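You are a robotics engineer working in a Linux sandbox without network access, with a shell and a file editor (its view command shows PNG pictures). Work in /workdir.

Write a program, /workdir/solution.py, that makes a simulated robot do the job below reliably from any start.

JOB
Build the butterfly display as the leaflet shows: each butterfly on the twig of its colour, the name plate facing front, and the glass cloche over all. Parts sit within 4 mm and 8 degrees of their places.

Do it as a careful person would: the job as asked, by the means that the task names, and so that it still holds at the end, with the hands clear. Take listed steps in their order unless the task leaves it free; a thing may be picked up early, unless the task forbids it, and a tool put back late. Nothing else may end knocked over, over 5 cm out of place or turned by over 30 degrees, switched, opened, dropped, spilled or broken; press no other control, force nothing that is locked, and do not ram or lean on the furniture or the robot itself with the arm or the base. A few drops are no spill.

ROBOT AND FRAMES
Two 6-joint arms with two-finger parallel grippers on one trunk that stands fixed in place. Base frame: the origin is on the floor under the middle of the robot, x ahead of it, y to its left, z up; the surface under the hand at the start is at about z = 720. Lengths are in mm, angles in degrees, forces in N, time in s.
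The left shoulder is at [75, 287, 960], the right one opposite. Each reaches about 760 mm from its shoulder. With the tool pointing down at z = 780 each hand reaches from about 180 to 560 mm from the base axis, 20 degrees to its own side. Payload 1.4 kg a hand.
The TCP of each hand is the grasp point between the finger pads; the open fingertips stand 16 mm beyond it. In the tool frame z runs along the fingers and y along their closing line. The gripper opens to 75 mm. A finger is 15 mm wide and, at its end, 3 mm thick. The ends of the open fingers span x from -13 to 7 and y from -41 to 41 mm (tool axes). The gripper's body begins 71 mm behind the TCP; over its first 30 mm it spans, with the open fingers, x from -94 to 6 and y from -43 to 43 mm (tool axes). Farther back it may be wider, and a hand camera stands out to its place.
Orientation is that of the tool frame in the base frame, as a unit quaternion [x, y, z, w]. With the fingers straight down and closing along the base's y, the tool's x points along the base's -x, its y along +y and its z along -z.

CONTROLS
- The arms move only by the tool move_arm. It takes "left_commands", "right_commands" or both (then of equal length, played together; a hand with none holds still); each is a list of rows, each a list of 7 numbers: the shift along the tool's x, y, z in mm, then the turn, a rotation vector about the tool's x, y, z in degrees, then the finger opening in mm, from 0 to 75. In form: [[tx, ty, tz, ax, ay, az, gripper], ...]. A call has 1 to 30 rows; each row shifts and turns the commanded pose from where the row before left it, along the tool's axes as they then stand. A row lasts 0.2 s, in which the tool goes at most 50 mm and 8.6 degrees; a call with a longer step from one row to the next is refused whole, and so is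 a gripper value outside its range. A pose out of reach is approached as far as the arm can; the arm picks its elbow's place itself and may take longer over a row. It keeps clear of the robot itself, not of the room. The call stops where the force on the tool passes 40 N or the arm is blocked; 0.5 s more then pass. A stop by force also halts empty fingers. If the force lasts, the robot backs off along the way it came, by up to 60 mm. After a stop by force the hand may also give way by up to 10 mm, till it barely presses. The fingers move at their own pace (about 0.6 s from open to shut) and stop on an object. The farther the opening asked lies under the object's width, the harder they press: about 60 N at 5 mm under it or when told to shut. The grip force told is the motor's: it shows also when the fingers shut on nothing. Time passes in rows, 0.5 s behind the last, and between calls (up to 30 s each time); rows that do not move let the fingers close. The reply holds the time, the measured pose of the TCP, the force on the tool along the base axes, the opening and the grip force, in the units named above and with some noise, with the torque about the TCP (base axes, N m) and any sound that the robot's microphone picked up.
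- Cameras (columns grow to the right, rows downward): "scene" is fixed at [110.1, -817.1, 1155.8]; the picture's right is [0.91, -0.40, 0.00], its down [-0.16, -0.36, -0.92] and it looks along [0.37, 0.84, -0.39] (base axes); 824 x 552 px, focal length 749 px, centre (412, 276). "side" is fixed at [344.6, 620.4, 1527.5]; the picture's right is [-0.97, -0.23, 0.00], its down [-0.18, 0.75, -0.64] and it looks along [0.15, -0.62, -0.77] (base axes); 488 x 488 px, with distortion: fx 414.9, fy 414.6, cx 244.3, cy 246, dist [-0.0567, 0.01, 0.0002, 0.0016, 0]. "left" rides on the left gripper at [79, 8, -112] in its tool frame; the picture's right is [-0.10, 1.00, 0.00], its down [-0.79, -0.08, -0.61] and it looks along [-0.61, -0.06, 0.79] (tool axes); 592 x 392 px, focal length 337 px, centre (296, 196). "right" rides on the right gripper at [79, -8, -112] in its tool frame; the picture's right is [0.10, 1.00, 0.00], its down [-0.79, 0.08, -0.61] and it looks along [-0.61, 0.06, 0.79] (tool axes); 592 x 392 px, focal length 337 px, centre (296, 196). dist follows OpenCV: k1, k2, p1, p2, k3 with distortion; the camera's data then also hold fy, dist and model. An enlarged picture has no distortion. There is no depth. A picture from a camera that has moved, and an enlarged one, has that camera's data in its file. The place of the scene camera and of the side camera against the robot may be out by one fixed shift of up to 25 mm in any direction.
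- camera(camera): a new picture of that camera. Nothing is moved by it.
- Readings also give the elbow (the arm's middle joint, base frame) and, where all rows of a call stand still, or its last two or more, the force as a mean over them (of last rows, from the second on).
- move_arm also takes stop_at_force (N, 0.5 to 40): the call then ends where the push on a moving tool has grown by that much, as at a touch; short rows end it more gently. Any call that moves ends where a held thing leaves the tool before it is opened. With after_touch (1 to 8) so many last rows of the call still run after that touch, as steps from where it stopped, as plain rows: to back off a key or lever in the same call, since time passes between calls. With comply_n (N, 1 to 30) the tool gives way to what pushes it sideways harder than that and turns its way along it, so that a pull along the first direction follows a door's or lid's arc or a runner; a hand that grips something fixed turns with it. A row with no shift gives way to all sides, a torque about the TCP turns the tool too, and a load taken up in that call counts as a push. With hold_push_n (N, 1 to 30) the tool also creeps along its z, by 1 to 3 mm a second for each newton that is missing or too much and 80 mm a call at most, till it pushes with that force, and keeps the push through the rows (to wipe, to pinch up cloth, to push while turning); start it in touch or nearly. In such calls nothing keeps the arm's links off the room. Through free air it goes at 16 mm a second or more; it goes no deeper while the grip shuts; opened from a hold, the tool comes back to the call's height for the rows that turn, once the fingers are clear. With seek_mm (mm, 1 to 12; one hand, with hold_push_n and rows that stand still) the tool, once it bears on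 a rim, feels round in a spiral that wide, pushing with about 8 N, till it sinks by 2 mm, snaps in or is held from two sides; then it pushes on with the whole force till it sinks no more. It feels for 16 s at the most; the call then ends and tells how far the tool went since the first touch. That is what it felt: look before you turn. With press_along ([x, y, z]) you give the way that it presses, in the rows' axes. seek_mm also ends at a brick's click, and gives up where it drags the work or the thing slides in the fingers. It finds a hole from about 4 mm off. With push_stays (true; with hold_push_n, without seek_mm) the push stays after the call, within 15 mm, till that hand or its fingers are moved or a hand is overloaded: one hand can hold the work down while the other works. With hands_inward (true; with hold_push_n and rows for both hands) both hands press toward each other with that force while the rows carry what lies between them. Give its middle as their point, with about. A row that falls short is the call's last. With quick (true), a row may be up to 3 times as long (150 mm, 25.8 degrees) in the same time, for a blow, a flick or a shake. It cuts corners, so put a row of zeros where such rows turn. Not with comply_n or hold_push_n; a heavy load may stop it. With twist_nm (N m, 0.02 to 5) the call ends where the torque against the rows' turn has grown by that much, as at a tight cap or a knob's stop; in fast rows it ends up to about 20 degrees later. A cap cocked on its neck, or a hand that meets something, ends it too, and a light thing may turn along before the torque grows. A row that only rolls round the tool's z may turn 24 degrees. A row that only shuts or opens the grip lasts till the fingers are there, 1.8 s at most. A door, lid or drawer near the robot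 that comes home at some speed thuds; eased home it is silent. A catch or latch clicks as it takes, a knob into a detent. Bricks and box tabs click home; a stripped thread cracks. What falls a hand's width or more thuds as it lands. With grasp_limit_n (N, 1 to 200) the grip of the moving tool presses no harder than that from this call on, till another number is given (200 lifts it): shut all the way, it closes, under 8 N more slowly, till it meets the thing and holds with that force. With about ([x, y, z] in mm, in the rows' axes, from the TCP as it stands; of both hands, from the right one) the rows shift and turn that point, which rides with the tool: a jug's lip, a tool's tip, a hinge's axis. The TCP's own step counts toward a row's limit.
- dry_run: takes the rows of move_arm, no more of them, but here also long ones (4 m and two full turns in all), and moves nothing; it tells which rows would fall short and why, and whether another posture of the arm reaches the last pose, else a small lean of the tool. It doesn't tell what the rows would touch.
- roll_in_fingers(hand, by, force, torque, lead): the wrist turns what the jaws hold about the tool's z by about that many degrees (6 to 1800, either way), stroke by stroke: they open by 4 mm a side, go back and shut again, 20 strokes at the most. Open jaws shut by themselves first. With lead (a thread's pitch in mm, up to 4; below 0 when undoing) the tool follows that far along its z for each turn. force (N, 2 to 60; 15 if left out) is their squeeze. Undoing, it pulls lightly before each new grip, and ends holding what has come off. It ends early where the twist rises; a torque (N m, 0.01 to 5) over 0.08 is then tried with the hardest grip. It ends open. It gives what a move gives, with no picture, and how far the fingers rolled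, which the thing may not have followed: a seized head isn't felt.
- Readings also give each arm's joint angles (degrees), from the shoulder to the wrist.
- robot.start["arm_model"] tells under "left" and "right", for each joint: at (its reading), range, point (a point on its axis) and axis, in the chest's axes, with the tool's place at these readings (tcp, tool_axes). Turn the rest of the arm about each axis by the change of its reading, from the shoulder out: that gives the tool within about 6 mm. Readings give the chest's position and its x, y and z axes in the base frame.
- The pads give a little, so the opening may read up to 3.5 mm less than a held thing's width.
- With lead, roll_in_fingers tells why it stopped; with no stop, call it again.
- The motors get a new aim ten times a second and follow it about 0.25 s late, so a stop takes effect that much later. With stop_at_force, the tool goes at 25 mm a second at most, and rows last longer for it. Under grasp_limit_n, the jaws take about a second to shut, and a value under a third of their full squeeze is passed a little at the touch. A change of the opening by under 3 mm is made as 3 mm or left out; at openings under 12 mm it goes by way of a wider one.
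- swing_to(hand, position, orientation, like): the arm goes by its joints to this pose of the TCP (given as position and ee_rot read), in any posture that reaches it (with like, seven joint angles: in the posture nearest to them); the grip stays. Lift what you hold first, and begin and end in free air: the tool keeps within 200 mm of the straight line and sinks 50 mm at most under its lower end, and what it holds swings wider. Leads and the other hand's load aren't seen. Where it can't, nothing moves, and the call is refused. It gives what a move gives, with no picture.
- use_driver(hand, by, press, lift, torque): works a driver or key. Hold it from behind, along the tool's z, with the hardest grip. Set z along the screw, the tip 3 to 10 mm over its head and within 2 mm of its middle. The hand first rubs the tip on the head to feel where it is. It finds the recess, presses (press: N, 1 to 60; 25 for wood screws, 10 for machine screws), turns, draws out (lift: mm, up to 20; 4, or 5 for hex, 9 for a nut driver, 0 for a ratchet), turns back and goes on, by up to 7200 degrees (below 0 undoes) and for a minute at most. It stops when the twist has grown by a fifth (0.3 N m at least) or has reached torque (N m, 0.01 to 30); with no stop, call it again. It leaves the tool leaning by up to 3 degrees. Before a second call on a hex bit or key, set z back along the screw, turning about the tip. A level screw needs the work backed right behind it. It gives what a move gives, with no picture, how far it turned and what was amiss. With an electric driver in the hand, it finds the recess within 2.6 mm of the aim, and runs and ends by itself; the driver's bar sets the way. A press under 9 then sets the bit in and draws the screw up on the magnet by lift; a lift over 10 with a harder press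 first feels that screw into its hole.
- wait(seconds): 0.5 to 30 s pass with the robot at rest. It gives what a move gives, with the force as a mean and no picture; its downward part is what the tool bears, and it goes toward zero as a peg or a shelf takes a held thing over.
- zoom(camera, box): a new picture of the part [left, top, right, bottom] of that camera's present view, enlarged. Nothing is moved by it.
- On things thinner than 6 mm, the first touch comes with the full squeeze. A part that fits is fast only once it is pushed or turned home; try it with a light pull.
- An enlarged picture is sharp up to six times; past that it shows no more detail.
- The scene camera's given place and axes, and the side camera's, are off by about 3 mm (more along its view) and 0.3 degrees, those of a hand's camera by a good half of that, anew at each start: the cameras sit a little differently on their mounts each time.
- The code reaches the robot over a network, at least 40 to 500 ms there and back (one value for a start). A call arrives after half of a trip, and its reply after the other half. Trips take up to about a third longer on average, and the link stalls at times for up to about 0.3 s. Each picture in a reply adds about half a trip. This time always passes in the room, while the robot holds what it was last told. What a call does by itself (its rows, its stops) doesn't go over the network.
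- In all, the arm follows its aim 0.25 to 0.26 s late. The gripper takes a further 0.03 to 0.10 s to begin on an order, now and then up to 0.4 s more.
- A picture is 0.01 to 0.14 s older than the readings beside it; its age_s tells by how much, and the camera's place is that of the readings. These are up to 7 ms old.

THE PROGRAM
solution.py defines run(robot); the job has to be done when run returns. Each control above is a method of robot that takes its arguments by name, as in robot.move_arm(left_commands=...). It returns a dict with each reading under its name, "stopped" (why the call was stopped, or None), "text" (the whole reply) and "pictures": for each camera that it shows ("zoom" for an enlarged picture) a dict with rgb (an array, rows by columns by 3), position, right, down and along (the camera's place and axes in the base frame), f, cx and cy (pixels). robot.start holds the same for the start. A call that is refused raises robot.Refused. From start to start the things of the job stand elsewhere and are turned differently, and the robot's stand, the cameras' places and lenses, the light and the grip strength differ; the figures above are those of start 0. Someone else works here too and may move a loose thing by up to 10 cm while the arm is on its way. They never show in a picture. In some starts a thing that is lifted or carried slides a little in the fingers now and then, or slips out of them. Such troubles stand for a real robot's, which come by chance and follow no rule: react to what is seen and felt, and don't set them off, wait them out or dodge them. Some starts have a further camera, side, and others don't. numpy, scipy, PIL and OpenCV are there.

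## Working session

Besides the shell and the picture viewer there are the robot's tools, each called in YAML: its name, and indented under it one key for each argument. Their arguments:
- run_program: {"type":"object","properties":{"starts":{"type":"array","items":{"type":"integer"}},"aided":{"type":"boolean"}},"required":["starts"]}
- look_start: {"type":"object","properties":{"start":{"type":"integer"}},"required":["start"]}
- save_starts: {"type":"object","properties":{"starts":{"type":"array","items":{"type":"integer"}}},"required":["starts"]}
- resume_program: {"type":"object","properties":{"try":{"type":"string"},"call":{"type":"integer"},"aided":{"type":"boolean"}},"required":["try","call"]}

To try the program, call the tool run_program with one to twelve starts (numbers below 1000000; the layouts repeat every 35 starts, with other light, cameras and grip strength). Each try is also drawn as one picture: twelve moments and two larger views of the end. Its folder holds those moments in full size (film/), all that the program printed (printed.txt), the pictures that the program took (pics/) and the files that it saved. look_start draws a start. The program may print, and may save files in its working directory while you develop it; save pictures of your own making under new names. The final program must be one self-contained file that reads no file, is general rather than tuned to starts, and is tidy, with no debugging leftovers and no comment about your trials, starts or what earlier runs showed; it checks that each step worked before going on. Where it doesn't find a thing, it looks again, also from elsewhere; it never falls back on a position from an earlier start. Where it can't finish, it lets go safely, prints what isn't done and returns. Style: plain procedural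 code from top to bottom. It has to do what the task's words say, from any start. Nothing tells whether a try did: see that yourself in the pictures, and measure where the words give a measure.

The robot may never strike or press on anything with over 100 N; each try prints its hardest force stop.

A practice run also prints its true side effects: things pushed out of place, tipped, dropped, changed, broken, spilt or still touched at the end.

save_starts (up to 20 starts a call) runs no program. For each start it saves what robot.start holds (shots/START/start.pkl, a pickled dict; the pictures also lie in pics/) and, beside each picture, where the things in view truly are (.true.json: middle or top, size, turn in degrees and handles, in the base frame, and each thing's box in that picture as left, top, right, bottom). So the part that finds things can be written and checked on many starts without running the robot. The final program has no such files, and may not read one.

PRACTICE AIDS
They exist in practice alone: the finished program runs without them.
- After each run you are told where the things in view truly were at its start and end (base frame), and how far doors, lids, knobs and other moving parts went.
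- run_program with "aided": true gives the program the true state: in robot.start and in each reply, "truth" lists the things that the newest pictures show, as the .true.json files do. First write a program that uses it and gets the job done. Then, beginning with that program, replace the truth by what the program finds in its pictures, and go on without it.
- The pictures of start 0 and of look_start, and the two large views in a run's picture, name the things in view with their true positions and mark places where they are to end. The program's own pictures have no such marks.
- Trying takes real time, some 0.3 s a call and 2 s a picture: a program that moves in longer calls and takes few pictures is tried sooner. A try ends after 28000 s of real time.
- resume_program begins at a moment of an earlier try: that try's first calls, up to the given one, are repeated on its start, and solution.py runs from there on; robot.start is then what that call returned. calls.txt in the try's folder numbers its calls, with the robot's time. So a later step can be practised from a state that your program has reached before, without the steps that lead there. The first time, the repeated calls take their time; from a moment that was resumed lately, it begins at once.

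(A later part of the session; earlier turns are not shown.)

```bash
cd /workdir && cat src/g_planning.py
```

```text
# ---------------------------------------------------------------- planning

def grips_for(*holds):
    """Ways to hold a part, from (point, width, fingertips' reach past it, cost, headings, pitches)."""
    rows = np.array([(*point, width, bite, cost + abs(pitch) / 15, yaw, pitch)
                     for point, width, bite, cost, headings, pitches in holds
                     for yaw in headings for pitch in pitches], float)
    width, bite, cost, yaw, pitch = rows[:, 3:].T
    return dict(tools=shift(rows[:, :3]) @ pointing(yaw, pitch) @ shift(np.outer(bite - 16, UP)),
                widths=width, costs=cost)


def sleeve_holds(sleeves):
    return [((*polar(radius, angle), top - 5), 12.2, 3, 6 * (radius > 0), range(0, 360, 15), range(-135, 136, 15))
            for radius, angle, top in sleeves.values()]


AROUND, LEANS, FINE_LEANS = range(0, 360, 10), range(-130, 131, 10), range(-130, 131, 5)
GRIPS = {
    "fir cone": grips_for(((0, 0, 23), 20.6, 5, 0, AROUND, LEANS),
                          ((0, 0, 17), 20, 4, 3, AROUND, [*range(-150, -89, 5), *range(90, 151, 5)])),
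    "toadstool": grips_for(((0, 0, 33), 25, 5, 0, AROUND, LEANS),
                           ((0, 0, 17), 12.5, 3, 0, AROUND, [*range(-170, -89, 10), *range(90, 181, 10)])),
    "snail": grips_for(((0, 0, 20), 20, 4, 0, AROUND, LEANS)),
    "name plate": grips_for(((0, 0, 22), 5, 5, 0, (90, -90), FINE_LEANS),
                            ((0, 0, 20), 56, -1, 8, (0, 180), FINE_LEANS),
                            ((0, 0, 20), 56, -4, 9, (0, 180), FINE_LEANS)),
    "lower branch": grips_for(((0, 0, 52), 27, 8, 0, AROUND, LEANS), *sleeve_holds(LOWER_SLEEVES)),
    "upper branch": grips_for(((0, 0, 47), 19, 5, 2, AROUND, LEANS), *sleeve_holds(UPPER_SLEEVES)),
    "cloche": grips_for(((0, 0, 202), 26, 7, 0, AROUND, range(-90, 91, 5))),
    **dict.fromkeys(BUTTERFLIES, grips_for(*[
        ((0, 0, height), 12, bite, cost + extra, headings, FINE_LEANS)
        for height, bite, cost in ((17, 2, 0), (18.5, 2, 1), (18, 0, 2))
        for headings, extra in (((90, -90), 0), ((79, 101, -79, -101), 1.5), ((0, 12, -12, 180, 168, -168), 6))])),
}
# what each part sits on, where on that, and how deep it goes in
SEATS = {
    **{name: ("base", shift(*at, -8), 8) for name, at in RINGS.items()},
    "name plate": ("base", shift(SLOT_X, 0, -8), 8),
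    "lower branch": ("base", shift(TRUNK_X, 0, -13.3), 13.3),
    "upper branch": ("lower branch", shift(0, 0, 50.2), 13.8),
    **{colour + " butterfly": (host, shift(*polar(radius, angle), top - 12), 12)
       for host, sleeves in (("lower branch", LOWER_SLEEVES), ("upper branch", UPPER_SLEEVES))
       for colour, (radius, angle, top) in sleeves.items()},
    "cloche": ("base", shift(0, 0, -12), 9),
}
ROUND = (*RINGS, "cloche")
LYING_TILT = {"lower branch": 35, "upper branch": 0, "fir cone": 90, "snail": 90, "toadstool": 76}
# the holders on the tray that take each part, and the steps in degrees in which it fits them
SOCKETS = {"name plate": (HOLDERS["name plate"], 180),
           **dict.fromkeys(STANDS, (shift([(*at, -32) for at in STANDS.values()]), 90)),
           **{name: (HOLDERS[name], 20) for name in BUTTERFLIES}}
HAND_CORNERS = np.concatenate([apply(place, piece["corners"]) for piece, place in hand_pieces(30)])
BACK_OFF, LIFT, CLOCHE_LIFT, SPARE_OPENING = 45.0, 35.0, 200.0, 14.0
TIGHTEST, NEVER = -2.5, -999.0


def seat_of(cell, name):
    host, place, _ = SEATS[name]
    return cell["poses"][host] @ place


def true_seat(cell, name):
    """A part's seat with each branch in the middle of its play."""
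    host, place, _ = SEATS[name]
    return (true_seat(cell, host) if host in STANDS else cell["poses"][host]) @ place


def holder_of(cell, name):
    return next((arm for arm in cell["arms"].values() if arm["holds"] == name), None)


def reach_merits(cell, name, pose, tools):
    """For each hand and grip, 0 or less: how far the joints stay from their limits at this pose."""
    tools = pose @ tools
    above = np.flatnonzero((tools[:, 2, :3] @ HAND_CORNERS.T).min(axis=1) + tools[:, 2, 3] > TABLE)
    lift = shift(0, 0, CLOCHE_LIFT if name == "cloche" else LIFT)
    stages = np.array([tools[above], tools[above] @ shift(0, 0, -BACK_OFF), lift @ tools[above]])
    merits = np.full((2, len(tools)), NEVER)
    for side, hand in enumerate(HANDS):
        room = joint_room(rough_joints(cell["arms"][hand], stages)).min(axis=0)
        merits[side, above] = np.where(room > 1, np.minimum(room, 12) - 12, NEVER)
    return merits


def fits_hand(name, tool, width):
    """Whether the shut hand touches a part only with its pads."""
    own = apply(inv(tool), SHAPES[name]["cloud"])
    return all(depth_in(piece, own - place[:3, 3]).max() < -0.1 for piece, place in hand_pieces(width + 2))


def gap_at(arm, tool, width, cloud):
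    """The least gap round the shut hand at a pose, and round the open hand on its way there."""
    gap = 6.0
    for back, spare in ((0, 0), (0, SPARE_OPENING), (BACK_OFF / 3, SPARE_OPENING), (BACK_OFF, SPARE_OPENING)):
        if gap > TIGHTEST:
            pieces = arm_pieces(arm, motor_joints(arm, tool @ shift(0, 0, -back)), width + spare)
            gap = min(gap, clearance(pieces if spare else pieces[:8], cloud, 6))
    return gap


def rocked(pose, yaws, tilts, yaw_cost):
    """A butterfly's pose turned on its pin and tipped toward the robot, each with its cost."""
    return [(shift(pose[:3, 3]) @ shift(0, 0, 10) @ spin(1, -tilt) @ shift(0, 0, -10) @ frame(pose[:3, :3])
             @ spin(2, yaw), yaw_cost * abs(yaw) + 1.5 * tilt) for yaw in yaws for tilt in tilts]


def starts_for(name, pose):
    """The poses that the grip may be aimed at, each with its cost."""
    return rocked(pose, (0,), (0, 4), 0) if name in BUTTERFLIES and tilt_of(pose) < 15 else [(pose, 0)]


def ends_for(name, seat):
    """The poses in which a part may go into its seat, each with its cost."""
    if name in BUTTERFLIES:
        return rocked(seat, (0, -3, 3), (0, 2), 1.2)
    return [(pose, 0) for pose in (seat @ UPRIGHTS if name in ROUND else [seat])]


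def free_spots(cloud, radius):
    """Up to eight points of the tray, well apart, with more than this radius free round them."""
    spots, found = sheet((-150, -420, 0), (270, 0, 0), (0, 840, 0), 15), []
    free = cKDTree(cloud[:2, (cloud[2] < 100) & (cloud[2] > TRAY + 1)].T).query(spots[:, :2])[0]
    while len(found) < 8 and free.max() > radius:
        found.append(spots[free.argmax()])
        free[norm(spots - found[-1]) < 90] = 0
    return found


def stopovers(cell, name, pose, cloud):
    """Where a part can be set down to be gripped anew: free holders and free places on the tray."""
    others = np.array([middle_of(other, place)[:2] for other, place in cell["poses"].items() if other != name])
    holders, step = SOCKETS.get(name, ((), 360))
    found = [place @ spin(2, yaw) for place in holders if norm(others - place[:2, 3]).min() > 40
             for yaw in range(0, 360, step)]
    attitudes = [frame(pose[:3, :3])] if name not in HOLDERS or tilt_of(pose) > 45 else []
    attitudes += [spin(1, LYING_TILT[name])] if name in LYING_TILT else []
    for spot in free_spots(cloud, SHAPES[name]["radius"] + 3):
        for attitude, yaw in itertools.product(attitudes, range(0, 360, 20)):
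            placed = shift(spot) @ spin(2, yaw) @ attitude @ shift(-SHAPES[name]["middle"])
            found.append(shift(0, 0, -height_over_floor(name, placed)) @ placed)
    return [(pose, 0) for pose in found]


def best_chain(merits, stages):
    """The best (from pose, to pose, grip) moves through stages of poses, with their merit."""
    totals, choices = np.zeros(len(stages[0])), []
    for here, there in zip(stages, stages[1:]):
        held = totals[:, None] + merits[here]
        placed = held.max(axis=0) + merits[there]
        grips, totals = placed.argmax(axis=1), placed.max(axis=1)
        choices.append((here, there, held[:, grips].argmax(axis=0), grips))
    index, chain = totals.argmax(), []
    for here, there, origins, grips in choices[::-1]:
        chain.insert(0, (here[origins[index]], there[index], grips[index]))
        index = origins[index]
    return totals.max(), chain


def plan(cell, name, regrip=False):
    """The next move of a part: into its seat, or to a stopover if no one grip will do."""
    cloud, holder = obstacles(cell, cell["arms"]["left"], [name]), holder_of(cell, name)
    tools, widths, costs = (GRIPS[name][key] for key in ("tools", "widths", "costs"))
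    if holder:
        tools, widths, costs = np.r_[[inv(holder["held"])], tools], np.r_[holder["width"], widths], np.r_[0, costs]
    now = held_pose(holder) if holder else cell["poses"][name]
    poses, merits, checked = [], np.zeros((0, 2 * len(tools)), np.float32), set()

    def add(options):
        nonlocal merits
        poses.extend(pose for pose, _ in options)
        rows = [(reach_merits(cell, name, pose, tools) - cost - costs / 2).ravel() for pose, cost in options]
        merits = np.vstack([merits, *rows], dtype=np.float32)
        return np.arange(len(poses) - len(options), len(poses))

    def check(row, column):
        side, grip = divmod(column, len(tools))
        checked.add((row, column))
        if not (holder and grip == 0) and not fits_hand(name, tools[grip], widths[grip]):
            merits[:, [grip, grip + len(tools)]] = NEVER
            return False
        gap = gap_at(cell["arms"][HANDS[side]], poses[row] @ tools[grip], widths[grip], cloud)
        merits[row, column] += 1 - 0.4 * (6 - gap) ** 2 + 8 * min(gap, 0) if gap > TIGHTEST else NEVER
        return gap > TIGHTEST

    def solve(stages):
        for effort in range(2500):
            merit, chain = best_chain(merits, stages)
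            fresh = [(row, grip) for *rows, grip in chain for row in rows if (row, grip) not in checked]
            if merit < NEVER / 2 or not fresh:
                return merit - 20 * len(chain), chain
            if all(check(row, grip) for row, grip in fresh):
                for row, grip in fresh:
                    merits[row, grip] += effort / 100
        return NEVER, []

    starts, ends = add(starts_for(name, now)), add(ends_for(name, seat_of(cell, name)))
    if holder:
        column = HANDS.index(holder["hand"]) * len(tools)
        merits[:, len(tools) - column] = merits[starts] = NEVER
        merits[0, column] = 0
        checked.add((0, column))
    merit, chain = (NEVER, []) if regrip else solve([starts, ends])
    if merit < -55 and not (merit > NEVER / 2 and (holder or name in HOLDERS)):
        stops = add(stopovers(cell, name, now, cloud))
        if holder:
            merits[stops, len(tools) - column] = NEVER
        for count in (1, 2):
            if len(stops) and merit < -55 - 45 * (count - 1):
                merit, chain = max((merit, chain), solve([starts] + [stops] * count + [ends]))
        if holder and len(stops) and merit < NEVER / 2:
            merit, chain = solve([starts, stops])
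    if merit < NEVER / 2:
        raise Trouble("no grip reaches both the part and its seat")
    start, end, column = chain[0]
    side, grip = divmod(column, len(tools))
    return dict(hand=HANDS[side], tool=tools[grip], width=widths[grip], start=poses[start], end=poses[end],
                final=end in ends, merit=merit)
```

```bash
cd /workdir && cat src/h_handling.py src/z_main.py; cat dev_tail.py dev_extra.py build.py ed_.py
```

```text
# ---------------------------------------------------------------- handling

HOVER, SQUEEZE, CLOCHE_MASS = 12.0, 40, 0.35
KNOB, CLOCHE_STAGES = (0, 0, 201), (185, 150, 104, 60, 24)


def check_hold(cell, arm):
    """Notices when the fingers have lost their part, and notes where that was."""
    if arm["holds"] and not max(arm["gripped"] - 5, 1.5) < arm["width"] < arm["gripped"] + 5:
        cell["hints"][arm["holds"]] = tool_of(arm)[:2, 3]
        arm.update(holds=None, load=0.0)
        raise Trouble("it is not in the fingers")


def back_off(cell, arm):
    """Opens the fingers a little and draws the hand back along them."""
    set_fingers(cell, arm, min(max(arm["width"], arm["gripped"]) + SPARE_OPENING - 2, OPEN))
    tool = tool_of(arm)
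    for back, speed in ((14, 0.15), (BACK_OFF, 0.4)):
        nudge(cell, arm, tool @ shift(0, 0, -back), speed=speed)


def lift(cell, arm, height):
    """Raises the held part straight up, slowly at first."""
    tool, done = tool_of(arm), 0
    while done < height:
        done = min(done + (40 if done else 16), height)
        nudge(cell, arm, shift(0, 0, done) @ tool, speed=0.3 if done > 16 else 0.15)
        check_hold(cell, arm)


def take(cell, name, move):
    """Grips a part as planned, with last looks on the way, and lifts it."""
    arm, pose = cell["arms"][move["hand"]], cell["poses"][name]
    aim = inv(pose) @ move["start"]
    grip = aim @ move["tool"]
    point, radius, doubt = SHAPES[name]["middle"], SHAPES[name]["radius"] + 8, (1.5, 2)
    if name == "cloche":
        point, radius, doubt = KNOB, 35, (2.5, 0.1)
    arm.update(opening=min(move["width"] + SPARE_OPENING, OPEN), gripped=move["width"])
    travel(cell, arm, motor_joints(arm, pose @ grip @ shift(0, 0, -BACK_OFF)))
    for back in (BACK_OFF, 20):
        settle(cell, arm, pose @ grip @ shift(0, 0, -back), 2.5)
        pose, rating = match(cell, [photograph(cell, arm, apply(pose, point), radius)], name, pose, doubt)
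        if rating < 0.3:
            raise Trouble("it is no longer where it was")
    cell["poses"][name] = pose
    settle(cell, arm, pose @ grip @ shift(0, 0, -7), 1.5, 2)
    settle(cell, arm, pose @ grip, 1.0)
    held = inv(tool_of(arm)) @ pose @ aim
    set_fingers(cell, arm, 0.0, grasp_limit_n=SQUEEZE)
    if not max(move["width"] - 4.5, 1.5) < arm["width"] < move["width"] + 4:
        back_off(cell, arm)
        raise Trouble("the fingers did not shut on it")
    arm.update(holds=name, held=held, drift=np.zeros(3), gripped=arm["width"], load=CLOCHE_MASS * (name == "cloche"))
    cell["poses"].pop(name)
    lift(cell, arm, CLOCHE_LIFT if name == "cloche" else LIFT)


def watch(cell, arm, points, distances, other_eye):
    """Brings the other hand's camera to where it sees these points, across the view from another eye."""
    watcher, middle = other_arm(cell, arm), points.mean(axis=0)
    joints, eyes = viewpoints(watcher, middle, distances, (0, 12, 24, 34, 44, 54))
    blockers = standing_pieces(cell) + arm_pieces(arm, arm["joints"], arm["width"])
    blockers += placed_pieces(arm["holds"], held_pose(arm))
    blind = np.mean([hidden(point, eyes, blockers) for point in points], axis=0)
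    views, other_view = unit(eyes - middle), unit(other_eye - middle)
    if arm["holds"] == "cloche":
        slant = 60 * (unit(views[:, :2]) @ unit(other_view[:2])) ** 2 + 60 * np.abs(views[:, 2] - 0.6)
    else:
        slant = 25 * (views @ other_view) ** 2 + 10 * views[:, 2]
    costs = (60 * blind + slant + norm(eyes - middle) / 25 + np.abs(joints - watcher["joints"]).max(axis=1) / 15
             + RANDOM.uniform(0, 3, len(eyes)))
    if not go_to_best(cell, watcher, joints, costs, 35) and arm["holds"] == "cloche":
        raise Trouble("the other hand finds no place to watch from")


def watch_rim(cell, arm):
    """Brings the other hand's camera to a new side of the held cloche's rim."""
    watcher = other_arm(cell, arm)
    watch(cell, arm, apply(held_pose(arm), ring(82, 0, sides=12)) * (1, 1, 0.7), (340, 400, 460),
          (tool_of(watcher) @ watcher["camera"])[:3, 3])


def pictures_of(cell, arm, seat):
    """Pictures of the held part and its seat: by its own hand's camera, then by the other's."""
    name, pose, watcher = arm["holds"], held_pose(arm), other_arm(cell, arm)
    if name != "cloche":
        point = (middle_of(name, pose) + seat[:3, 3]) / 2
        return [photograph(cell, each, point, SHAPES[name]["radius"] + 25) for each in (arm, watcher)]
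    point, radius = (pose[:3, 3] + seat[:3, 3]) / 2, 75 + 0.4 * (pose[2, 3] - seat[2, 3])
    pictures = [photograph(cell, arm, apply(pose, KNOB), 35), photograph(cell, watcher, point, radius)]
    watch_rim(cell, arm)
    return pictures + [photograph(cell, watcher, point, radius)]


def observe(cell, arm, host, place):
    """The held part's pose against its host as the cameras see it, and how far the arm's readings are out."""
    name, read = arm["holds"], held_pose(arm)
    taken = pictures_of(cell, arm, cell["poses"][host] @ place)
    pictures = registered(cell, taken, host, placed_pieces(name, read))
    if not pictures and host != "tray":
        raise Trouble("the %s is not seen where it was" % host)
    pictures = pictures or taken
    drift = apply(pictures[0]["pose"] @ inv(taken[0]["pose"]), read[:3, 3]) - read[:3, 3]
    for picture in pictures[1:]:
        picture["other_arm"] = [(piece, shift(drift) @ pose) for piece, pose in picture["other_arm"]]
    doubt = np.array((3, 3, 3, 1.5, 1.5, 0.1) if name == "cloche" else (2, 2, 2, 4, 4, 0.2 if name in BUTTERFLIES else 4))
    pose, rating = match(cell, pictures, name, shift(drift - arm["drift"]) @ read, doubt, TIGHT)
    for widening in (2, 3, 4, 4):
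        if rating < 0.48:
            wider = match(cell, pictures, name, shift(drift - arm["drift"]) @ read, widening * doubt, TIGHT)
            pose, rating = wider if wider[1] > rating + 0.08 else (pose, rating)
    if rating < 0.3:
        raise Trouble("it does not sit in the fingers as expected")
    return pose, drift


def measure(cell, arm, host, place):
    """Notes how the part is seen to sit in the fingers; gives the change in mm and degrees."""
    before = held_pose(arm)
    pose, arm["drift"] = observe(cell, arm, host, place)
    arm["held"] = inv(tool_of(arm)) @ pose
    change = inv(before) @ pose
    return norm(change[:3, 3]), tilt_of(change)


def over(cell, arm, host, place, height):
    """The tool's pose that has the held part at a height over a place on a host."""
    return shift(0, 0, height) @ cell["poses"][host] @ place @ inv(arm["held"])


def line_up(cell, arm, host, place, entry):
    """Brings the held part just over a place on a host, as both cameras see it."""
    travel(cell, arm, motor_joints(arm, over(cell, arm, host, place, entry + HOVER + 8)))
    settle(cell, arm, over(cell, arm, host, place, entry + HOVER), 2.5, 2)
    watch(cell, arm, np.r_[apply(cell["poses"][host] @ place, ring(4, entry + 1, sides=5)),
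                           apply(held_pose(arm), [(0, 0, -1), (0, 0, -5)])], (230, 280, 340, 420, 520),
          (tool_of(arm) @ arm["camera"])[:3, 3])
    for index in range(5):
        distance, angle = measure(cell, arm, host, place)
        if angle > 10:
            raise Trouble("it has turned in the fingers")
        if index and distance < 1 and angle < 1.5:
            break
        settle(cell, arm, over(cell, arm, host, place, entry + 4.5), 1.2, 4)


def line_up_cloche(cell, arm, place):
    """Lowers the cloche over the display by stages, each after looks at its rim from two sides."""
    offset = held_pose(arm)[:3, 3] - (cell["poses"]["base"] @ place)[:3, 3]
    height = offset[2] if norm(offset[:2]) < 20 else CLOCHE_STAGES[0]
    if norm(offset[:2]) >= 20:
        travel(cell, arm, motor_joints(arm, over(cell, arm, "base", place, height + 3)))
    watch_rim(cell, arm)
    for stage in [height] + [stage for stage in CLOCHE_STAGES if stage < height - 5]:
        for step in np.linspace(height, stage, int((height - stage) / 16) + 2)[1:]:
            settle(cell, arm, over(cell, arm, "base", place, step), 1.5, 3)
        for _ in range(4):
            if measure(cell, arm, "base", place)[0] < 2:
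                break
            settle(cell, arm, over(cell, arm, "base", place, stage), 1.2, 4)
        height = stage


def sink(cell, arm, host, place, entry):
    """Lowers the held part into its seat, and sees at two depths that it is going in.

    Once it is in a branch, it turns that to the middle of its play.
    """
    def aim(goal, height, share):
        approach(cell, arm, shift(0, 0, height) @ goal @ inv(arm["held"]), share, 0.1)
        check_hold(cell, arm)

    goal, leeway = cell["poses"][host] @ place, 4.5 if arm["holds"] == "cloche" else 2.5
    for index in range(10):
        offset = held_pose(arm)[:3, 3] - goal[:3, 3]
        if norm(offset[:2]) < 0.45 + 0.07 * index and entry - 0.5 < offset[2] < entry + 4:
            break
        aim(goal, entry + 2, 0.75)
    hovering = arm["command"]
    for depth, short in ((entry - 6, 2.0), (0, 0.8)):
        for share in (1.0, 0.8, 0.6):
            offset = held_pose(arm)[:3, 3] - goal[:3, 3]
            if offset[2] > depth + short and (norm(offset[:2]) < 3 or depth == 0):
                aim(goal, depth, share)
        offset = observe(cell, arm, host, place)[0][:3, 3] - (cell["poses"][host] @ place)[:3, 3]
        if norm(offset[:2]) > leeway or offset[2] > depth + 3.2:
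            send(cell, arm, [hovering], 0.1)
            raise Trouble("it does not go in")
        goal = (true_seat(cell, host) if host in STANDS else cell["poses"][host]) @ place


def let_go(cell, arm, pose):
    """Releases the held part, which then has this pose."""
    cell["poses"][arm["holds"]] = pose
    arm.update(holds=None, load=0.0)
    back_off(cell, arm)


def put(cell, arm, move):
    """Takes the held part to the end of a planned move and lets go of it there."""
    name = arm["holds"]
    host, entry = (SEATS[name][0], SEATS[name][2]) if move["final"] else ("tray", 0)
    place = inv(cell["poses"][host]) @ move["end"]
    if not move["final"] and tilt_of(place) < 1 and height_over_floor(name, place) > 2:
        entry = SEATS[name][2]
    if name == "cloche" and move["final"]:
        line_up_cloche(cell, arm, place)
    else:
        line_up(cell, arm, host, place, entry)
    if entry:
        sink(cell, arm, host, place, entry)
    else:
        settle(cell, arm, over(cell, arm, host, place, -0.5), 1, 3)
    let_go(cell, arm, cell["poses"][host] @ place)


def set_down(cell, arm):
    """Lays the held part on a free place of the tray as it is held, and lets go."""
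    name, cloud = arm["holds"], obstacles(cell, arm)
    for spot in free_spots(cloud, 0):
        for yaw, pitch in itertools.product((0, 40, -40), (0, 20, 35)):
            tool = shift(spot) @ pointing(yaw, pitch)
            tool = shift(0, 0, max(-height_over_floor(name, tool @ arm["held"]), TRAY + 22)) @ tool
            if joint_room(rough_joints(arm, tool)) > 3 and gap_at(arm, tool, arm["width"], cloud) > 3:
                if try_travel(cell, arm, motor_joints(arm, shift(0, 0, 25) @ tool)):
                    settle(cell, arm, tool, 1.5, 3)
                    return let_go(cell, arm, held_pose(arm))
    raise Trouble("there is no place to set it down")


def is_seated(cell, name):
    """Whether a part is in its seat; a part that has been tried often gets more of the tolerance."""
    error = inv(seat_of(cell, name)) @ cell["poses"][name]
    tilt, yaw, offset = tilt_of(error), abs(turn_of(error)[2]), error[:3, 3]
    if name == "cloche":
        return norm(offset[:2]) < 5 and offset[2] < 3.2 and tilt < 2
    if name in STANDS:
        return norm(offset) < 2.5 and tilt < 4 and yaw < 9
    askew = tilt / 2 if name in ROUND else max(tilt / 1.3, yaw)
    return norm(offset) < 2.5 and askew < min(4.5 + cell["tries"][name] / 2, 7)


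def seen_seated(cell, pictures, name):
    """Whether these pictures show a part in its seat."""
    pictures = registered(cell, pictures, SEATS[name][0]) or pictures
    pose, rating = match(cell, pictures, name, cell["poses"][name], (1.5, 3), (0.5, 0.08))
    if rating > 0.4:
        cell["poses"][name] = pose
    return rating > 0.4 and is_seated(cell, name)


def install(cell, name):
    """Moves a part once, into its seat or toward it; tells whether it is then seen seated."""
    locate(cell, name)
    if is_seated(cell, name):
        return True
    move = plan(cell, name)
    arm = cell["arms"][move["hand"]]
    try:
        take(cell, name, move)
    except Trouble:
        check_hold(cell, arm)
        if not arm["holds"]:
            raise
    for attempt in range(7):
        try:
            move = plan(cell, name, regrip=attempt > 4) if attempt else move
            put(cell, arm, move)
            break
        except Trouble as trouble:
            check_hold(cell, arm)
            if not arm["holds"]:
                raise
            print("%s: %s; trying again" % (name, trouble))
            if norm(held_pose(arm)[:2, 3] - move["end"][:2, 3]) < 25:
                height = CLOCHE_LIFT if name == "cloche" and attempt > 3 else 30
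                lift(cell, arm, move["end"][2, 3] + height - held_pose(arm)[2, 3])
    else:
        set_down(cell, arm)
        return False
    if name == "cloche" or not move["final"]:
        return False
    point, radius = middle_of(name, move["end"]), SHAPES[name]["radius"] + 25
    return seen_seated(cell, [photograph(cell, each, point, radius) for each in cell["arms"].values()], name)


# --------------------------------------------------------------------- job

STEPS = (("fir cone", "snail", "toadstool", "name plate"),
         ("lower branch",),
         ("blue butterfly", "white butterfly", "green butterfly", "orange butterfly"),
         ("upper branch",),
         ("pink butterfly", "yellow butterfly", "purple butterfly", "teal butterfly", "red butterfly"),
         ("cloche",))
TRIES = 12


def prepare(cell):
    """Finds the base, learns each arm's errors from it and looks where the parts are."""
    for arm in cell["arms"].values():
        follow(cell, arm, [arm["joints"], REST])
    find_base(cell)
    for hand in HANDS[::-1]:
        calibrate(cell, cell["arms"][hand])
        stand_back(cell, cell["arms"][hand])
    take_stock(cell)


def review(cell):
    """Looks over the display from both sides; small parts that are not seen seated are no longer done."""
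    pictures, middle = [], apply(cell["poses"]["base"], (0, 0, 55))
    for arm in cell["arms"].values():
        pictures += look_at(cell, arm, middle, 110, 2, (280, 340, 400))
    follow_base(cell, pictures)
    cell["done"] = [name for name in cell["done"] if name in STANDS or seen_seated(cell, pictures, name)]


def follow_base(cell, pictures):
    """Notes where the base stands, if the pictures show that it has been pushed."""
    known = cell["poses"]["base"]
    fit = fit_edges(pictures, "base", known, (6, 6, 0.1, 0.01, 0.01, 3), standing_pieces(cell, ["base"]), FAR)
    change = inv(known) @ fit["pose"]
    if fit["support"] > 0.6 and (norm(change[:2, 3]) > 2.5 or abs(turn_of(change)[2]) > 1.5):
        note_move(cell, "base", fit["pose"] @ inv(known))


def complete(cell, names):
    """Works on these parts until all are seated; a stubborn one waits while the others go in."""
    tries = cell["tries"]
    while any(name not in cell["done"] for name in names):
        name = min((name for name in names if name not in cell["done"]), key=lambda name: tries[name] // 4)
        if tries[name] >= TRIES:
            raise Trouble("the %s would not go into its place" % name)
        tries[name] += 1
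        try:
            if install(cell, name):
                cell["done"].append(name)
                if name in STANDS:
                    seat = seat_of(cell, name)
                    cell["poses"][name] = seat @ spin(2, turn_of(inv(seat) @ cell["poses"][name])[2])
        except Trouble as trouble:
            print("%s: %s" % (name, trouble))
            if holder_of(cell, name):
                raise


def run(robot):
    cell = dict(robot=robot, poses={}, hints={}, done=[], tries=dict.fromkeys(SEATS, 0),
                arms={hand: new_arm(robot.start, hand) for hand in HANDS})
    due = []
    try:
        prepare(cell)
        for step in STEPS:
            due += step
            complete(cell, due)
            if len(step) > 1:
                review(cell)
                complete(cell, due)
    except (Trouble, robot.Refused) as trouble:
        print("Stopped: %s." % trouble)
    for arm in cell["arms"].values():
        try:
            if arm["holds"]:
                set_down(cell, arm)
            stand_back(cell, arm)
        except (Trouble, robot.Refused) as trouble:
            print("The %s hand is not clear: %s." % (arm["hand"], trouble))
    missing = [name for step in STEPS for name in step if name not in cell["done"]]
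    print("Not done: %s." % ", ".join(missing) if missing else "The display is complete.")


# ======================================================= development logging
import pickle as _pk, time as _tm, traceback as _tb, os as _os
np.set_printoptions(precision=2, suppress=True, linewidth=200)
_D = dict(n=0, calls=0, t0=_tm.time(), time=0, cell=None)
_LOG = open("log.txt", "w", buffering=1)
import builtins as _bi
def log(*a): _bi.print("[%d %.0fs]" % (_D["calls"], _D["time"]), *a, file=_LOG)
def _show(pose): return np.r_[pose[:3, 3], turn_of(pose)]
class _Proxy:
    def __init__(s, r): s.r = r; s.start = r.start; s.Refused = r.Refused
    def __getattr__(s, name):
        def f(**k):
            r = getattr(s.r, name)(**k); _D["calls"] += 1; _D["reply"] = r; _D["time"] = r.get("time", _D["time"])
            if name == "move_arm":
                h = "left" if "left_commands" in k else "right"
                _D.setdefault("moves", []).append((_D["calls"], h, k, {a: b for a, b in r.items() if a != "pictures"}, _D["cell"]["arms"][h]["command"].copy()))
                odd = [l for l in r["text"].split("\n") if ":" not in l or any(w in l.lower() for w in ("reach", "short", "sound", "heard", "thud", "click", "seek", "felt"))]
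                if r["stopped"] or odd: log("   !", h, r["stopped"], odd)
            return r
        return f
_PIECES = {id(p): i for i, p in enumerate([*FINGERS[-1], *FINGERS[1], *PALM, *ARM_PIECES.values()])}
_photograph = photograph
def photograph(cell, arm, point, radius):
    p = _photograph(cell, arm, point, radius); p["n"] = _D["calls"]; shot = _D["reply"]["pictures"]["zoom"]
    cv2.imwrite("p%04d.png" % p["n"], shot["rgb"][:, :, ::-1])
    _pk.dump(dict(shot={a: b for a, b in shot.items() if a != "rgb"}, pose=p["pose"], hand=arm["hand"], point=point, radius=radius, arms=cell["arms"], poses=cell["poses"],
                  blockers=[(_PIECES[id(a)], p["pose"] @ b) for a, b in p["fingers"]] + [(_PIECES[id(a)], b) for a, b in p["other_arm"]]), open("p%04d.pkl" % p["n"], "wb"))
    return p
def _trace(name, fmt):
    g = globals().get(name)
    if g is None: return
    def f(*a, **k):
        t = _tm.time()
        try: r = g(*a, **k)
        except Trouble as e: log(name, "TROUBLE", e); raise
        try: log(name, fmt(r, *a, **k), "(%.1fs)" % (_tm.time() - t))
        except Exception as e: log(name, "fmt error", repr(e))
        return r
    globals()[name] = f
def _record(pictures, name, pose):
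    _D.setdefault("fits", []).append((_D["calls"], [p.get("n") for p in pictures], [dict(name=name, pose=pose)], [p["pose"] for p in pictures]))
    return "#%d %s" % (len(_D["fits"]) - 1, [p.get("n") for p in pictures])
_fit_edges = fit_edges
def fit_edges(pictures, name, *a, **k):
    r = _fit_edges(pictures, name, *a, **k); _D["last"] = (_D.get("last", []) + [r])[-2:]; return r
def _match_text(r, cell, pictures, name, pose, doubt, slack=None):
    f = [f for f in _D["last"] if np.allclose(f["pose"], r[0])][0]
    return "%s %s %s d%s r%.2f s%.2f" % (_record(f["pictures"], name, r[0]), name, _show(r[0]).round(1), np.r_[r[0][:3, 3] - pose[:3, 3], turn_of(r[0] @ inv(pose))].round(1), r[1], f["support"])
def _reg_text(r, cell, pictures, host, blockers=()):
    if r is None: return "%s %s NONE" % (_record(pictures, host, cell["poses"][host]), host)
    c = cell["poses"][host][:3, 3]
    return "%s %s s%.2f yaw %.1f %s" % (_record(r, host, cell["poses"][host]), host, _D["last"][-1]["support"], turn_of(cell["poses"][host])[2], " ".join(str((apply(a["pose"] @ inv(b["pose"]), c) - c).round(1)) for a, b in zip(r, pictures)))
_match = match
_trace("match", _match_text)
_trace("registered", _reg_text)
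_trace("observe", lambda r, cell, arm, host, place: "off %s drift %s" % (_show(inv(cell["poses"][host] @ place) @ r[0]).round(1), r[1].round(1)))
_trace("follow_base", lambda r, cell, pictures: "%s fit %s s%.2f" % (_show(cell["poses"]["base"]).round(1), _show(_D["last"][-1]["pose"]).round(1), _D["last"][-1]["support"]))
_guesses, _loud = guesses, match
def guesses(cell, pictures, name):
    global match
    match = _match
    try: g = _guesses(cell, pictures, name)
    finally: match = _loud
    log("guesses", name, np.array([x[1] for x in g]), (middle_of(name, g[0][0]).round(), "tilt %.0f" % tilt_of(g[0][0])) if g else None); return g
def _grip_text(T):
    y = heading(T[:, 1]) - 90; d = spin(2, -y) @ T
    return "%s y%.0f p%.0f" % ((T @ [0, 0, 14, 1])[:3].round().astype(int), wrap(y), np.degrees(np.arctan2(d[0, 2], -d[2, 2])))
_trace("plan", lambda m, cell, name, regrip=False: "%s merit %.0f %s %s %s" % (name, m["merit"] + 20, m["hand"], _grip_text(m["tool"]), "" if m["final"] else "STOP %s" % _show(m["end"]).round()))
_trace("take", lambda r, cell, name, move: "width %.1f" % cell["arms"][move["hand"]]["width"])
_trace("sink", lambda r, cell, arm, host, place, entry: "%s" % (held_pose(arm)[:3, 3] - (cell["poses"][host] @ place)[:3, 3]).round(1))
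_trace("is_seated", lambda r, cell, name: "%s %s %s" % (name, r, _show(inv(seat_of(cell, name)) @ cell["poses"][name]).round(1)))
for _n in ("put", "locate", "set_down", "review"): _trace(_n, lambda r, *a, **k: "")
_install = install
def install(cell, name):
    _pk.dump({k: v for k, v in cell.items() if k != "robot"}, open("cp%04d.pkl" % _D["calls"], "wb")); log("=====", name)
    return _install(cell, name)
_print = _bi.print
def print(*a, **k):
    if "file" not in k: log("PRINT", *a)
    _print(*a, **k)
_trace("calibrate", lambda r, cell, arm: (arm["hand"], arm["offsets"], _show(arm["mount"]), _show(inv(arm["lens"]) @ arm["camera"])))
_new_arm = new_arm
_send = send
def send(cell, *a, **k):
    _D["cell"] = cell
    return _send(cell, *a, **k)
exec(open("/workdir/dev_extra.py").read())
_run = run
def run(robot):
    try: _run(_Proxy(robot))
    except SystemExit: pass
    except Exception: log(_tb.format_exc()); print(_tb.format_exc().strip().split("\n")[-1])
    finally:
        _pk.dump({k: _D.get(k) for k in ("fits", "moves")}, open("log.pkl", "wb"))
        print("calls", _D["calls"], "robot time %.0f" % _D["time"], "real %.0f" % (_tm.time() - _D["t0"]), "cpu %.0f" % _tm.process_time(), "rss", __import__("resource").getrusage(0).ru_maxrss // 1024)
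def print(*a, **k): log("PRINT", *a)
_install2 = install
def install(cell, name):
    if _D["calls"] > 1150 or cell["tries"][name] > 5: log("ABORT"); _print("abort at", name); raise SystemExit
    return _install2(cell, name)
# build.py [final] [resume RUN START CALL]
import glob,sys,base64
s=''.join(open(f).read() for f in sorted(glob.glob('/workdir/src/*.py')))
if 'final' not in sys.argv:
    extra=open('/workdir/dev_extra.py').read()
    if 'resume' in sys.argv:
        r,st,c=map(int,sys.argv[sys.argv.index('resume')+1:][:3])
        f=glob.glob(f'/workdir/runs/{r:03d}_start{st}*/cp{c:04d}.pkl')[0]
        extra+=f'\nimport base64\ndef prepare(cell):\n    cell.update(_pk.loads(base64.b64decode({base64.b64encode(open(f,"rb").read())!r}))); _D["calls"]={c}; _D["cell"]=cell\n    for a in cell["arms"].values(): a.setdefault("gripped",0); a.setdefault("drift",np.zeros(3))\n'
        extra+='def new_arm(*a): return None\n'
    s+=open('/workdir/dev_tail.py').read().replace('exec(open("/workdir/dev_extra.py").read())',extra)
open('/workdir/solution.py','w').write(s); print(len(s.split('\n')),'lines')
def sub(f,a,b,n=1):
    f='/workdir/'+f if not f.startswith('/') else f
    s=open(f).read(); assert s.count(a)>=1,(f,a); open(f,'w').write(s.replace(a,b) if n==0 else s.replace(a,b,n))
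A,B,C,D,E_,F,G,H,Z=['src/'+x+'.py' for x in 'a_geometry b_shapes c_vision d_motion e_looking f_finding g_planning h_handling z_main'.split()]
def func(f,name,text):
    import re
    f='/workdir/'+f; s=open(f).read(); a=s.index('def '+name+'('); m=re.search(r'\n\n\n(?=\S)',s[a:]); b=a+m.start() if m else len(s.rstrip('\n'))
    open(f,'w').write(s[:a]+text.strip('\n')+s[b:])
```

```bash
cd /workdir && nproc && free -g && df -h /workdir | tail -1 && ls runs | tail -12 && cat lg.sh lg2.sh sh.py devlib.py weak.py sk.py
```

```text
2
               total        used        free      shared  buff/cache   available
Mem:               3           0           3           0           0           3
Swap:              0           0           0
/dev/vda        252G  3.4G   78G   5% /
017_start15
017_start18
017_start2
017_start7
017_start9
018_start7
019_start7
020_start0
020_start15
020_start18
020_start2
020_start7
# lg.sh RUN START FROMPATTERN
sed -n "/${3:-calibrate}/,\$p" runs/$(printf %03d $1)_start$2/log.txt | grep -v "^  \|^Trace" | sed 's/np.float64//g; s/array//g; s/  */ /g; s/\([0-9]\.[0-9][0-9]\)[0-9]*/\1/g; s/\[ /[/g; s/ \]/]/g; s/ butterfly//g; s/ ([0-9.]*s)$//' | cut -c1-${W:-190}
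# lg2.sh RUN START FROMCALL TOCALL : terse log without match lines (M=1 keeps them)
W=${W:-150} ./lg.sh $1 $2 | sed 's/^\[\([0-9]*\) [0-9]*s\]/\1/' | awk -v a=$3 -v b=$4 '$1>=a && $1<=b' | grep -v "locate $\|locate$\|put $\|put$\|put TROUBLE\|sink TROUBLE\|observe TROUBLE\|take TROUBLE" | { if [ -z "$M" ]; then grep -v " match #" | sed 's/registered \(#[0-9]*\) \[[^]]*\] \(.* yaw [-0-9.]*\).*/\1 \2/; s/ drift.*//; s/observe //'; else cat; fi; }
# sh.py RUN START items...   item = #fit  or picture number
import sys
from devlib import *
r=(int(sys.argv[1]),int(sys.argv[2])); L=pickle.load(open(rundir(r)+'/log.pkl','rb')); out=[]; W=int(os.environ.get('W',592)); COLS=int(os.environ.get('C',3))
for it in sys.argv[3:]:
    if it[0]=='f':
        call,ns,bodies,cams=L['fits'][int(it[1:])]
        for n,cam in zip(ns,cams):
            p=pic(r,n); I=draw(p,bodies,(),1,cam) if not os.environ.get('RAW') else draw(p,[]); out.append((I,f'{it} p{n} {p["hand"]}'))
    else: p=pic(r,int(it)); out.append((draw(p,[]),f'p{it} {p["hand"]}'))
ims=[]
for I,t in out:
    I=cv2.resize(I,(W,W*392//592),interpolation=cv2.INTER_AREA if W<592 else cv2.INTER_CUBIC); cv2.putText(I,t,(4,14),0,.5,(0,255,255),1); ims.append(I)
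while len(ims)%COLS: ims.append(ims[0]*0)
cv2.imwrite('/workdir/v/a.png',np.vstack([np.hstack(ims[i:i+COLS]) for i in range(0,len(ims),COLS)]))
# development helpers on top of the production modules
import glob,pickle,time,sys,os
sys.path.insert(0,'/workdir')
for f in sorted(glob.glob('/workdir/src/*.py')): exec(compile(open(f).read(),f,'exec'))
from mont import mont
np.set_printoptions(precision=2,suppress=True,linewidth=170)
def draw(picture,bodies,blockers=(),scale=1,cam=None,crop=None):
    p=dict(picture); p['pose']=picture['pose'] if cam is None else cam
    I=np.clip(np.maximum(np.exp(p['log'])-.04,0)[:,:,::-1]**.75*255,0,255).astype('u1'); I=cv2.resize(I,None,fx=scale,fy=scale,interpolation=cv2.INTER_CUBIC)
    for b in bodies:
        oth=[x for o in bodies if o is not b for x in placed_pieces(o['name'],o['pose'])]
        X=outline(p,b['name'],b['pose'],oth+list(blockers))[0]
        for u in (project(p,apply(b['pose'],X))+.5)*scale-.5: cv2.circle(I,tuple((u*4).astype(int)),4,(255,255,0),-1,cv2.LINE_AA,2)
    return I
def old(run):
    import meas
    out={}
    for n,p in meas.loadc(run).items():
        if p['cam'] not in HANDS: continue
        w=p['last'][p['cam']+'_width']
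        out[n]=lambda p=p,w=w:picture_from(dict(p,rgb=meas.img(p)),p['T'],np.ones(3),[(a,p['tool'][p['cam']]@b) for a,b in hand_pieces(w)[:8]])
    return out
def show(pose): return np.r_[pose[:3,3],turn_of(pose)]
_ALL=[*FINGERS[-1],*FINGERS[1],*PALM,*ARM_PIECES.values()]
def rundir(r): return glob.glob(f'/workdir/runs/{r:03d}_*')[0] if isinstance(r,int) else f'/workdir/runs/{r[0]:03d}_start{r[1]}'
def numbers(r): return sorted(int(f[-8:-4]) for f in glob.glob(rundir(r)+'/p[0-9]*.pkl'))
def meta(r,n): return pickle.load(open(f'{rundir(r)}/p{n:04d}.pkl','rb'))
def pic(r,n,balance=None):
    m=meta(r,n); rgb=cv2.imread(f'{rundir(r)}/p{n:04d}.png')[:,:,::-1]
    p=picture_from(dict(m['shot'],rgb=rgb),m['pose'],m['point'],m['arms'][m['hand']]['balance'] if balance is None else balance,[(_ALL[i],inv(m['pose'])@b) for i,b in m['blockers'][:8]],[(_ALL[i],b) for i,b in m['blockers'][8:]]); p.update(n=n,hand=m['hand']); return p
import re,sys,glob,collections,numpy as np
S=collections.defaultdict(list); H=collections.defaultdict(list)
for d in sorted(glob.glob(f'/workdir/runs/{int(sys.argv[1]):03d}_start*')):
    L=open(d+'/log.txt').read().split('\n'); out=[]
    for i,l in enumerate(L):
        if ' registered ' in l:
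            j=i+1
            while ' match ' in L[j]: j+=1
            if ' observe ' in L[j]:
                m=re.search(r'#(\d+) \[.*?\] (\w+).* s([\d.]+) yaw',l)
                if m:
                    H[m[2]].append(float(m[3]))
                    if float(m[3])<.6 and m[2]!='tray' and 'cloche' not in L[i+1]: out.append(f'H#{m[1]} {m[2]} {m[3]}')
                m=re.search(r'\[(\d+) .*#(\d+) \[.*?\] ([a-z ]+) \[.* r([\d.]+) s([\d.]+)',L[i+1])
                if m:
                    S[m[3].split()[-1]].append(float(m[5]))
                    if float(m[5])<.58: out.append(f'{m[1]}#{m[2]} {m[3][:5]} {m[5]}')
    print(d[-8:],'; '.join(out))
for k,v in list(S.items())+list(H.items()): print(k,len(v),np.percentile(v,[5,25,50,90]).round(2))
# sk.py RUN START from to : per-move foot offsets against the seat
exec(open('/workdir/devlib.py').read())
def table(r):
    L=pickle.load(open(rundir(r)+'/log.pkl','rb')); ns=numbers(r); out=[]; cache={}
    for call,h,k,rep,cmd in L['moves']:
        prev=[n for n in ns if n<call]; nxt=[n for n in ns if n>call]
        if not prev or not nxt: continue
        n=nxt[0]
        if n not in cache: cache={n:meta(r,n)}
        m=cache[n]; arm=m['arms'][h]
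        if not arm['holds']: continue
        name=arm['holds']; host,place,entry=SEATS[name]
        if host not in m['poses']: continue
        goal=m['poses'][host]@place; j=joints_for(h,reading_of(rep,h)); jc=joints_for(h,cmd)
        foot=true_tool(arm,j)@arm['held']; fc=true_tool(arm,jc)@arm['held']
        out.append(dict(call=call,h=h,name=name,off=foot[:3,3]-goal[:3,3],cmd=fc[:3,3]-goal[:3,3],j=j,jc=jc,rows=len(k[h+'_commands']),F=np.array(rep[h+'_contact_force']),entry=entry,w=rep[h+'_width'],rot=turn_of(foot)[:2],tilt=tilt_of(foot)))
    return out
if __name__=='__main__':
    r=tuple(map(int,sys.argv[1:3])); rng=list(map(int,sys.argv[3:]))
    for t in table(r):
        if any(a<=t['call']<=b for a,b in zip(rng[::2],rng[1::2])): print(t['call'],t['h'][0],t['name'][:5],t['rows'],'cmd',t['cmd'].round(1),'at',t['off'].round(1),'lag',(t['jc']-t['j']).round(2),'F',t['F'].round(0).astype(int),'t%.1f'%t['tilt'])
```

```bash
cd /workdir && ./lg.sh 20 7 "=====|PRINT|is_seated|plan" | cut -c1-150 | head -80
```

```text
(no output)
```

```bash
cd /workdir && ./lg2.sh 20 7 0 1200 | grep "=====\|PRINT\|is_seated.*True\|plan" | cut -c1-120 | head -90
```

```text
78 ===== fir cone
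84 plan fir cone merit 2 right [0 0 20] y-40 p0
125 is_seated fir cone True [0.2 -0.9 -1.4 -2. -0.9 -1.2]
125 ===== snail
131 plan snail merit -1 left [0 -1 18] y-70 p30
166 PRINT snail: it does not go in; trying again
168 plan snail merit 0 left [0 2 18] y-71 p40
186 PRINT snail: it does not go in; trying again
188 plan snail merit -0 left [0 2 18] y-73 p41
233 is_seated snail True [0.1 0.2 -0.7 -0.2 -0.2 31.1]
233 ===== toadstool
239 plan toadstool merit 0 left [1 -1 30] y-30 p30
276 is_seated toadstool True [0.1 -0.4 -0.7 0.1 0.4 -0.2]
276 ===== name plate
281 plan name plate merit -1 right [0 0 19] y90 p0
326 is_seated name plate True [1. -0.7 -0.7 0. -0.6 0.3]
336 is_seated fir cone True [1. -1.7 -1.1 -2.7 -2.9 -1.7]
336 is_seated snail True [0.7 0.4 0. -1.4 0.6 33.1]
336 is_seated toadstool True [-0.2 -0.4 -0.6 -0. 0.9 -0.8]
336 is_seated name plate True [0.6 -0.1 -1.4 0.1 0.2 0.3]
336 ===== lower branch
352 plan lower branch merit 2 right [0 0 46] y0 p0
391 is_seated lower branch True [-0.7 0.4 -0.5 -0. 0.3 0.1]
391 ===== blue
395 plan blue merit -0 right [0 0 18] y90 p0
433 is_seated blue True [-0.2 0.2 0.1 2.8 -2.6 -1.1]
433 ===== white
437 plan white merit 0 right [0 0 18] y-90 p0
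482 is_seated white True [0.5 -0.7 0.2 2.6 0. -2.2]
482 ===== green
486 plan green merit -0 right [0 0 18] y90 p0
525 is_seated green True [-0.4 -0.4 0.4 -3.9 -0. 0.2]
525 ===== orange
529 plan orange merit 0 right [0 0 18] y90 p0
564 is_seated orange True [-0.3 0.9 -0.1 3.8 0.3 1.6]
574 is_seated snail True [0.3 -0. 0.4 -3.2 1.9 33.4]
574 is_seated toadstool True [-0.2 -0.6 -0.5 -0.4 0.8 -1.4]
574 is_seated name plate True [0.8 -0.2 -1.2 0.3 -0.1 0.5]
574 is_seated blue True [0.4 -0.2 0.4 -1.5 -3.2 -1.5]
574 is_seated white True [-0. -0.4 0.3 -3.4 -0.9 -2.1]
574 is_seated green True [0.3 -0.5 0.1 -3.6 0.1 0.4]
574 is_seated orange True [-0.6 0.9 0. 4.1 0.9 1.2]
574 ===== fir cone
580 is_seated fir cone True [0.5 -1.5 -0.7 -3.4 -2. -1.7]
580 ===== upper branch
585 plan upper branch merit 1 right [0 0 64] y-60 p-15
626 is_seated upper branch True [0.4 -0.4 -0.2 0.1 0.3 0.7]
626 ===== pink
630 plan pink merit -0 right [0 0 18] y90 p0
668 is_seated pink True [-0.4 0. 1.1 0.9 -0. -2.2]
668 ===== yellow
672 plan yellow merit -1 right [0 0 18] y-79 p0
712 is_seated yellow True [0.4 -0.8 0.5 -1.8 -0.1 -2.]
712 ===== purple
716 plan purple merit -0 right [0 0 18] y-90 p0
749 is_seated purple True [0.4 -0.5 0.9 -1. 0.2 -0.4]
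749 ===== teal
753 plan teal merit -0 right [0 0 18] y-90 p0
792 is_seated teal True [-0.5 -0.9 -0. -4. 1.3 -1.2]
792 ===== red
796 plan red merit -1 right [0 0 19] y-90 p-5
827 PRINT red: it does not go in; trying again
829 plan red merit -4 right [0 0 17] y-90 p-7
852 is_seated red True [-0. -0.2 -0. 3.1 -0.4 -0.8]
862 is_seated snail True [-0.8 -0.8 0.8 -4.9 5.6 33.8]
862 is_seated toadstool True [-1.7 0.1 -1.6 1.3 4.1 -1.5]
862 is_seated name plate True [0.5 -0.5 -1.1 -0.6 -0.1 0.2]
862 is_seated blue True [1.3 -0.1 0.4 2.8 -0. -1.8]
862 is_seated white True [0.2 -0.7 0. -3.9 -1.7 -1.7]
862 is_seated green True [0.7 -0.6 0.6 -1.2 0.2 0.7]
862 is_seated orange True [-0. -0.3 0.3 0.6 3.6 0.5]
862 is_seated fir cone True [1.2 -1.6 -0.8 -2.4 -3.5 -2.4]
862 is_seated pink True [0.2 -1. 0.2 -2.5 -2.5 3.1]
862 is_seated yellow True [-0.1 -0.4 0. 3. 0.7 -1.8]
862 is_seated purple True [0.4 -0.5 0. 1.2 1.9 2.1]
862 is_seated teal True [0.5 -0.5 0. -3. -4.1 3.7]
862 is_seated red True [-0.1 0. 0.1 3.3 -0.8 -1.3]
862 ===== cloche
869 plan cloche merit -3 left [2 -5 201] y-70 p75
971 PRINT cloche: it does not go in; trying again
973 plan cloche merit 1 left [3 -6 202] y-70 p73
1056 PRINT cloche: it does not go in; trying again
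1058 plan cloche merit -1 left [3 -5 201] y-70 p69
1096 PRINT cloche: it does not go in; trying again
1098 plan cloche merit -6 left [3 -6 201] y-69 p65
1137 PRINT cloche: it does not go in; trying again
1139 plan cloche merit -4 left [3 -4 201] y-69 p66
1169 PRINT cloche: it does not go in; trying again
1175 plan TROUBLE no grip reaches both the part and its seat
1175 PRINT cloche: no grip reaches both the part and its seat; trying again
```

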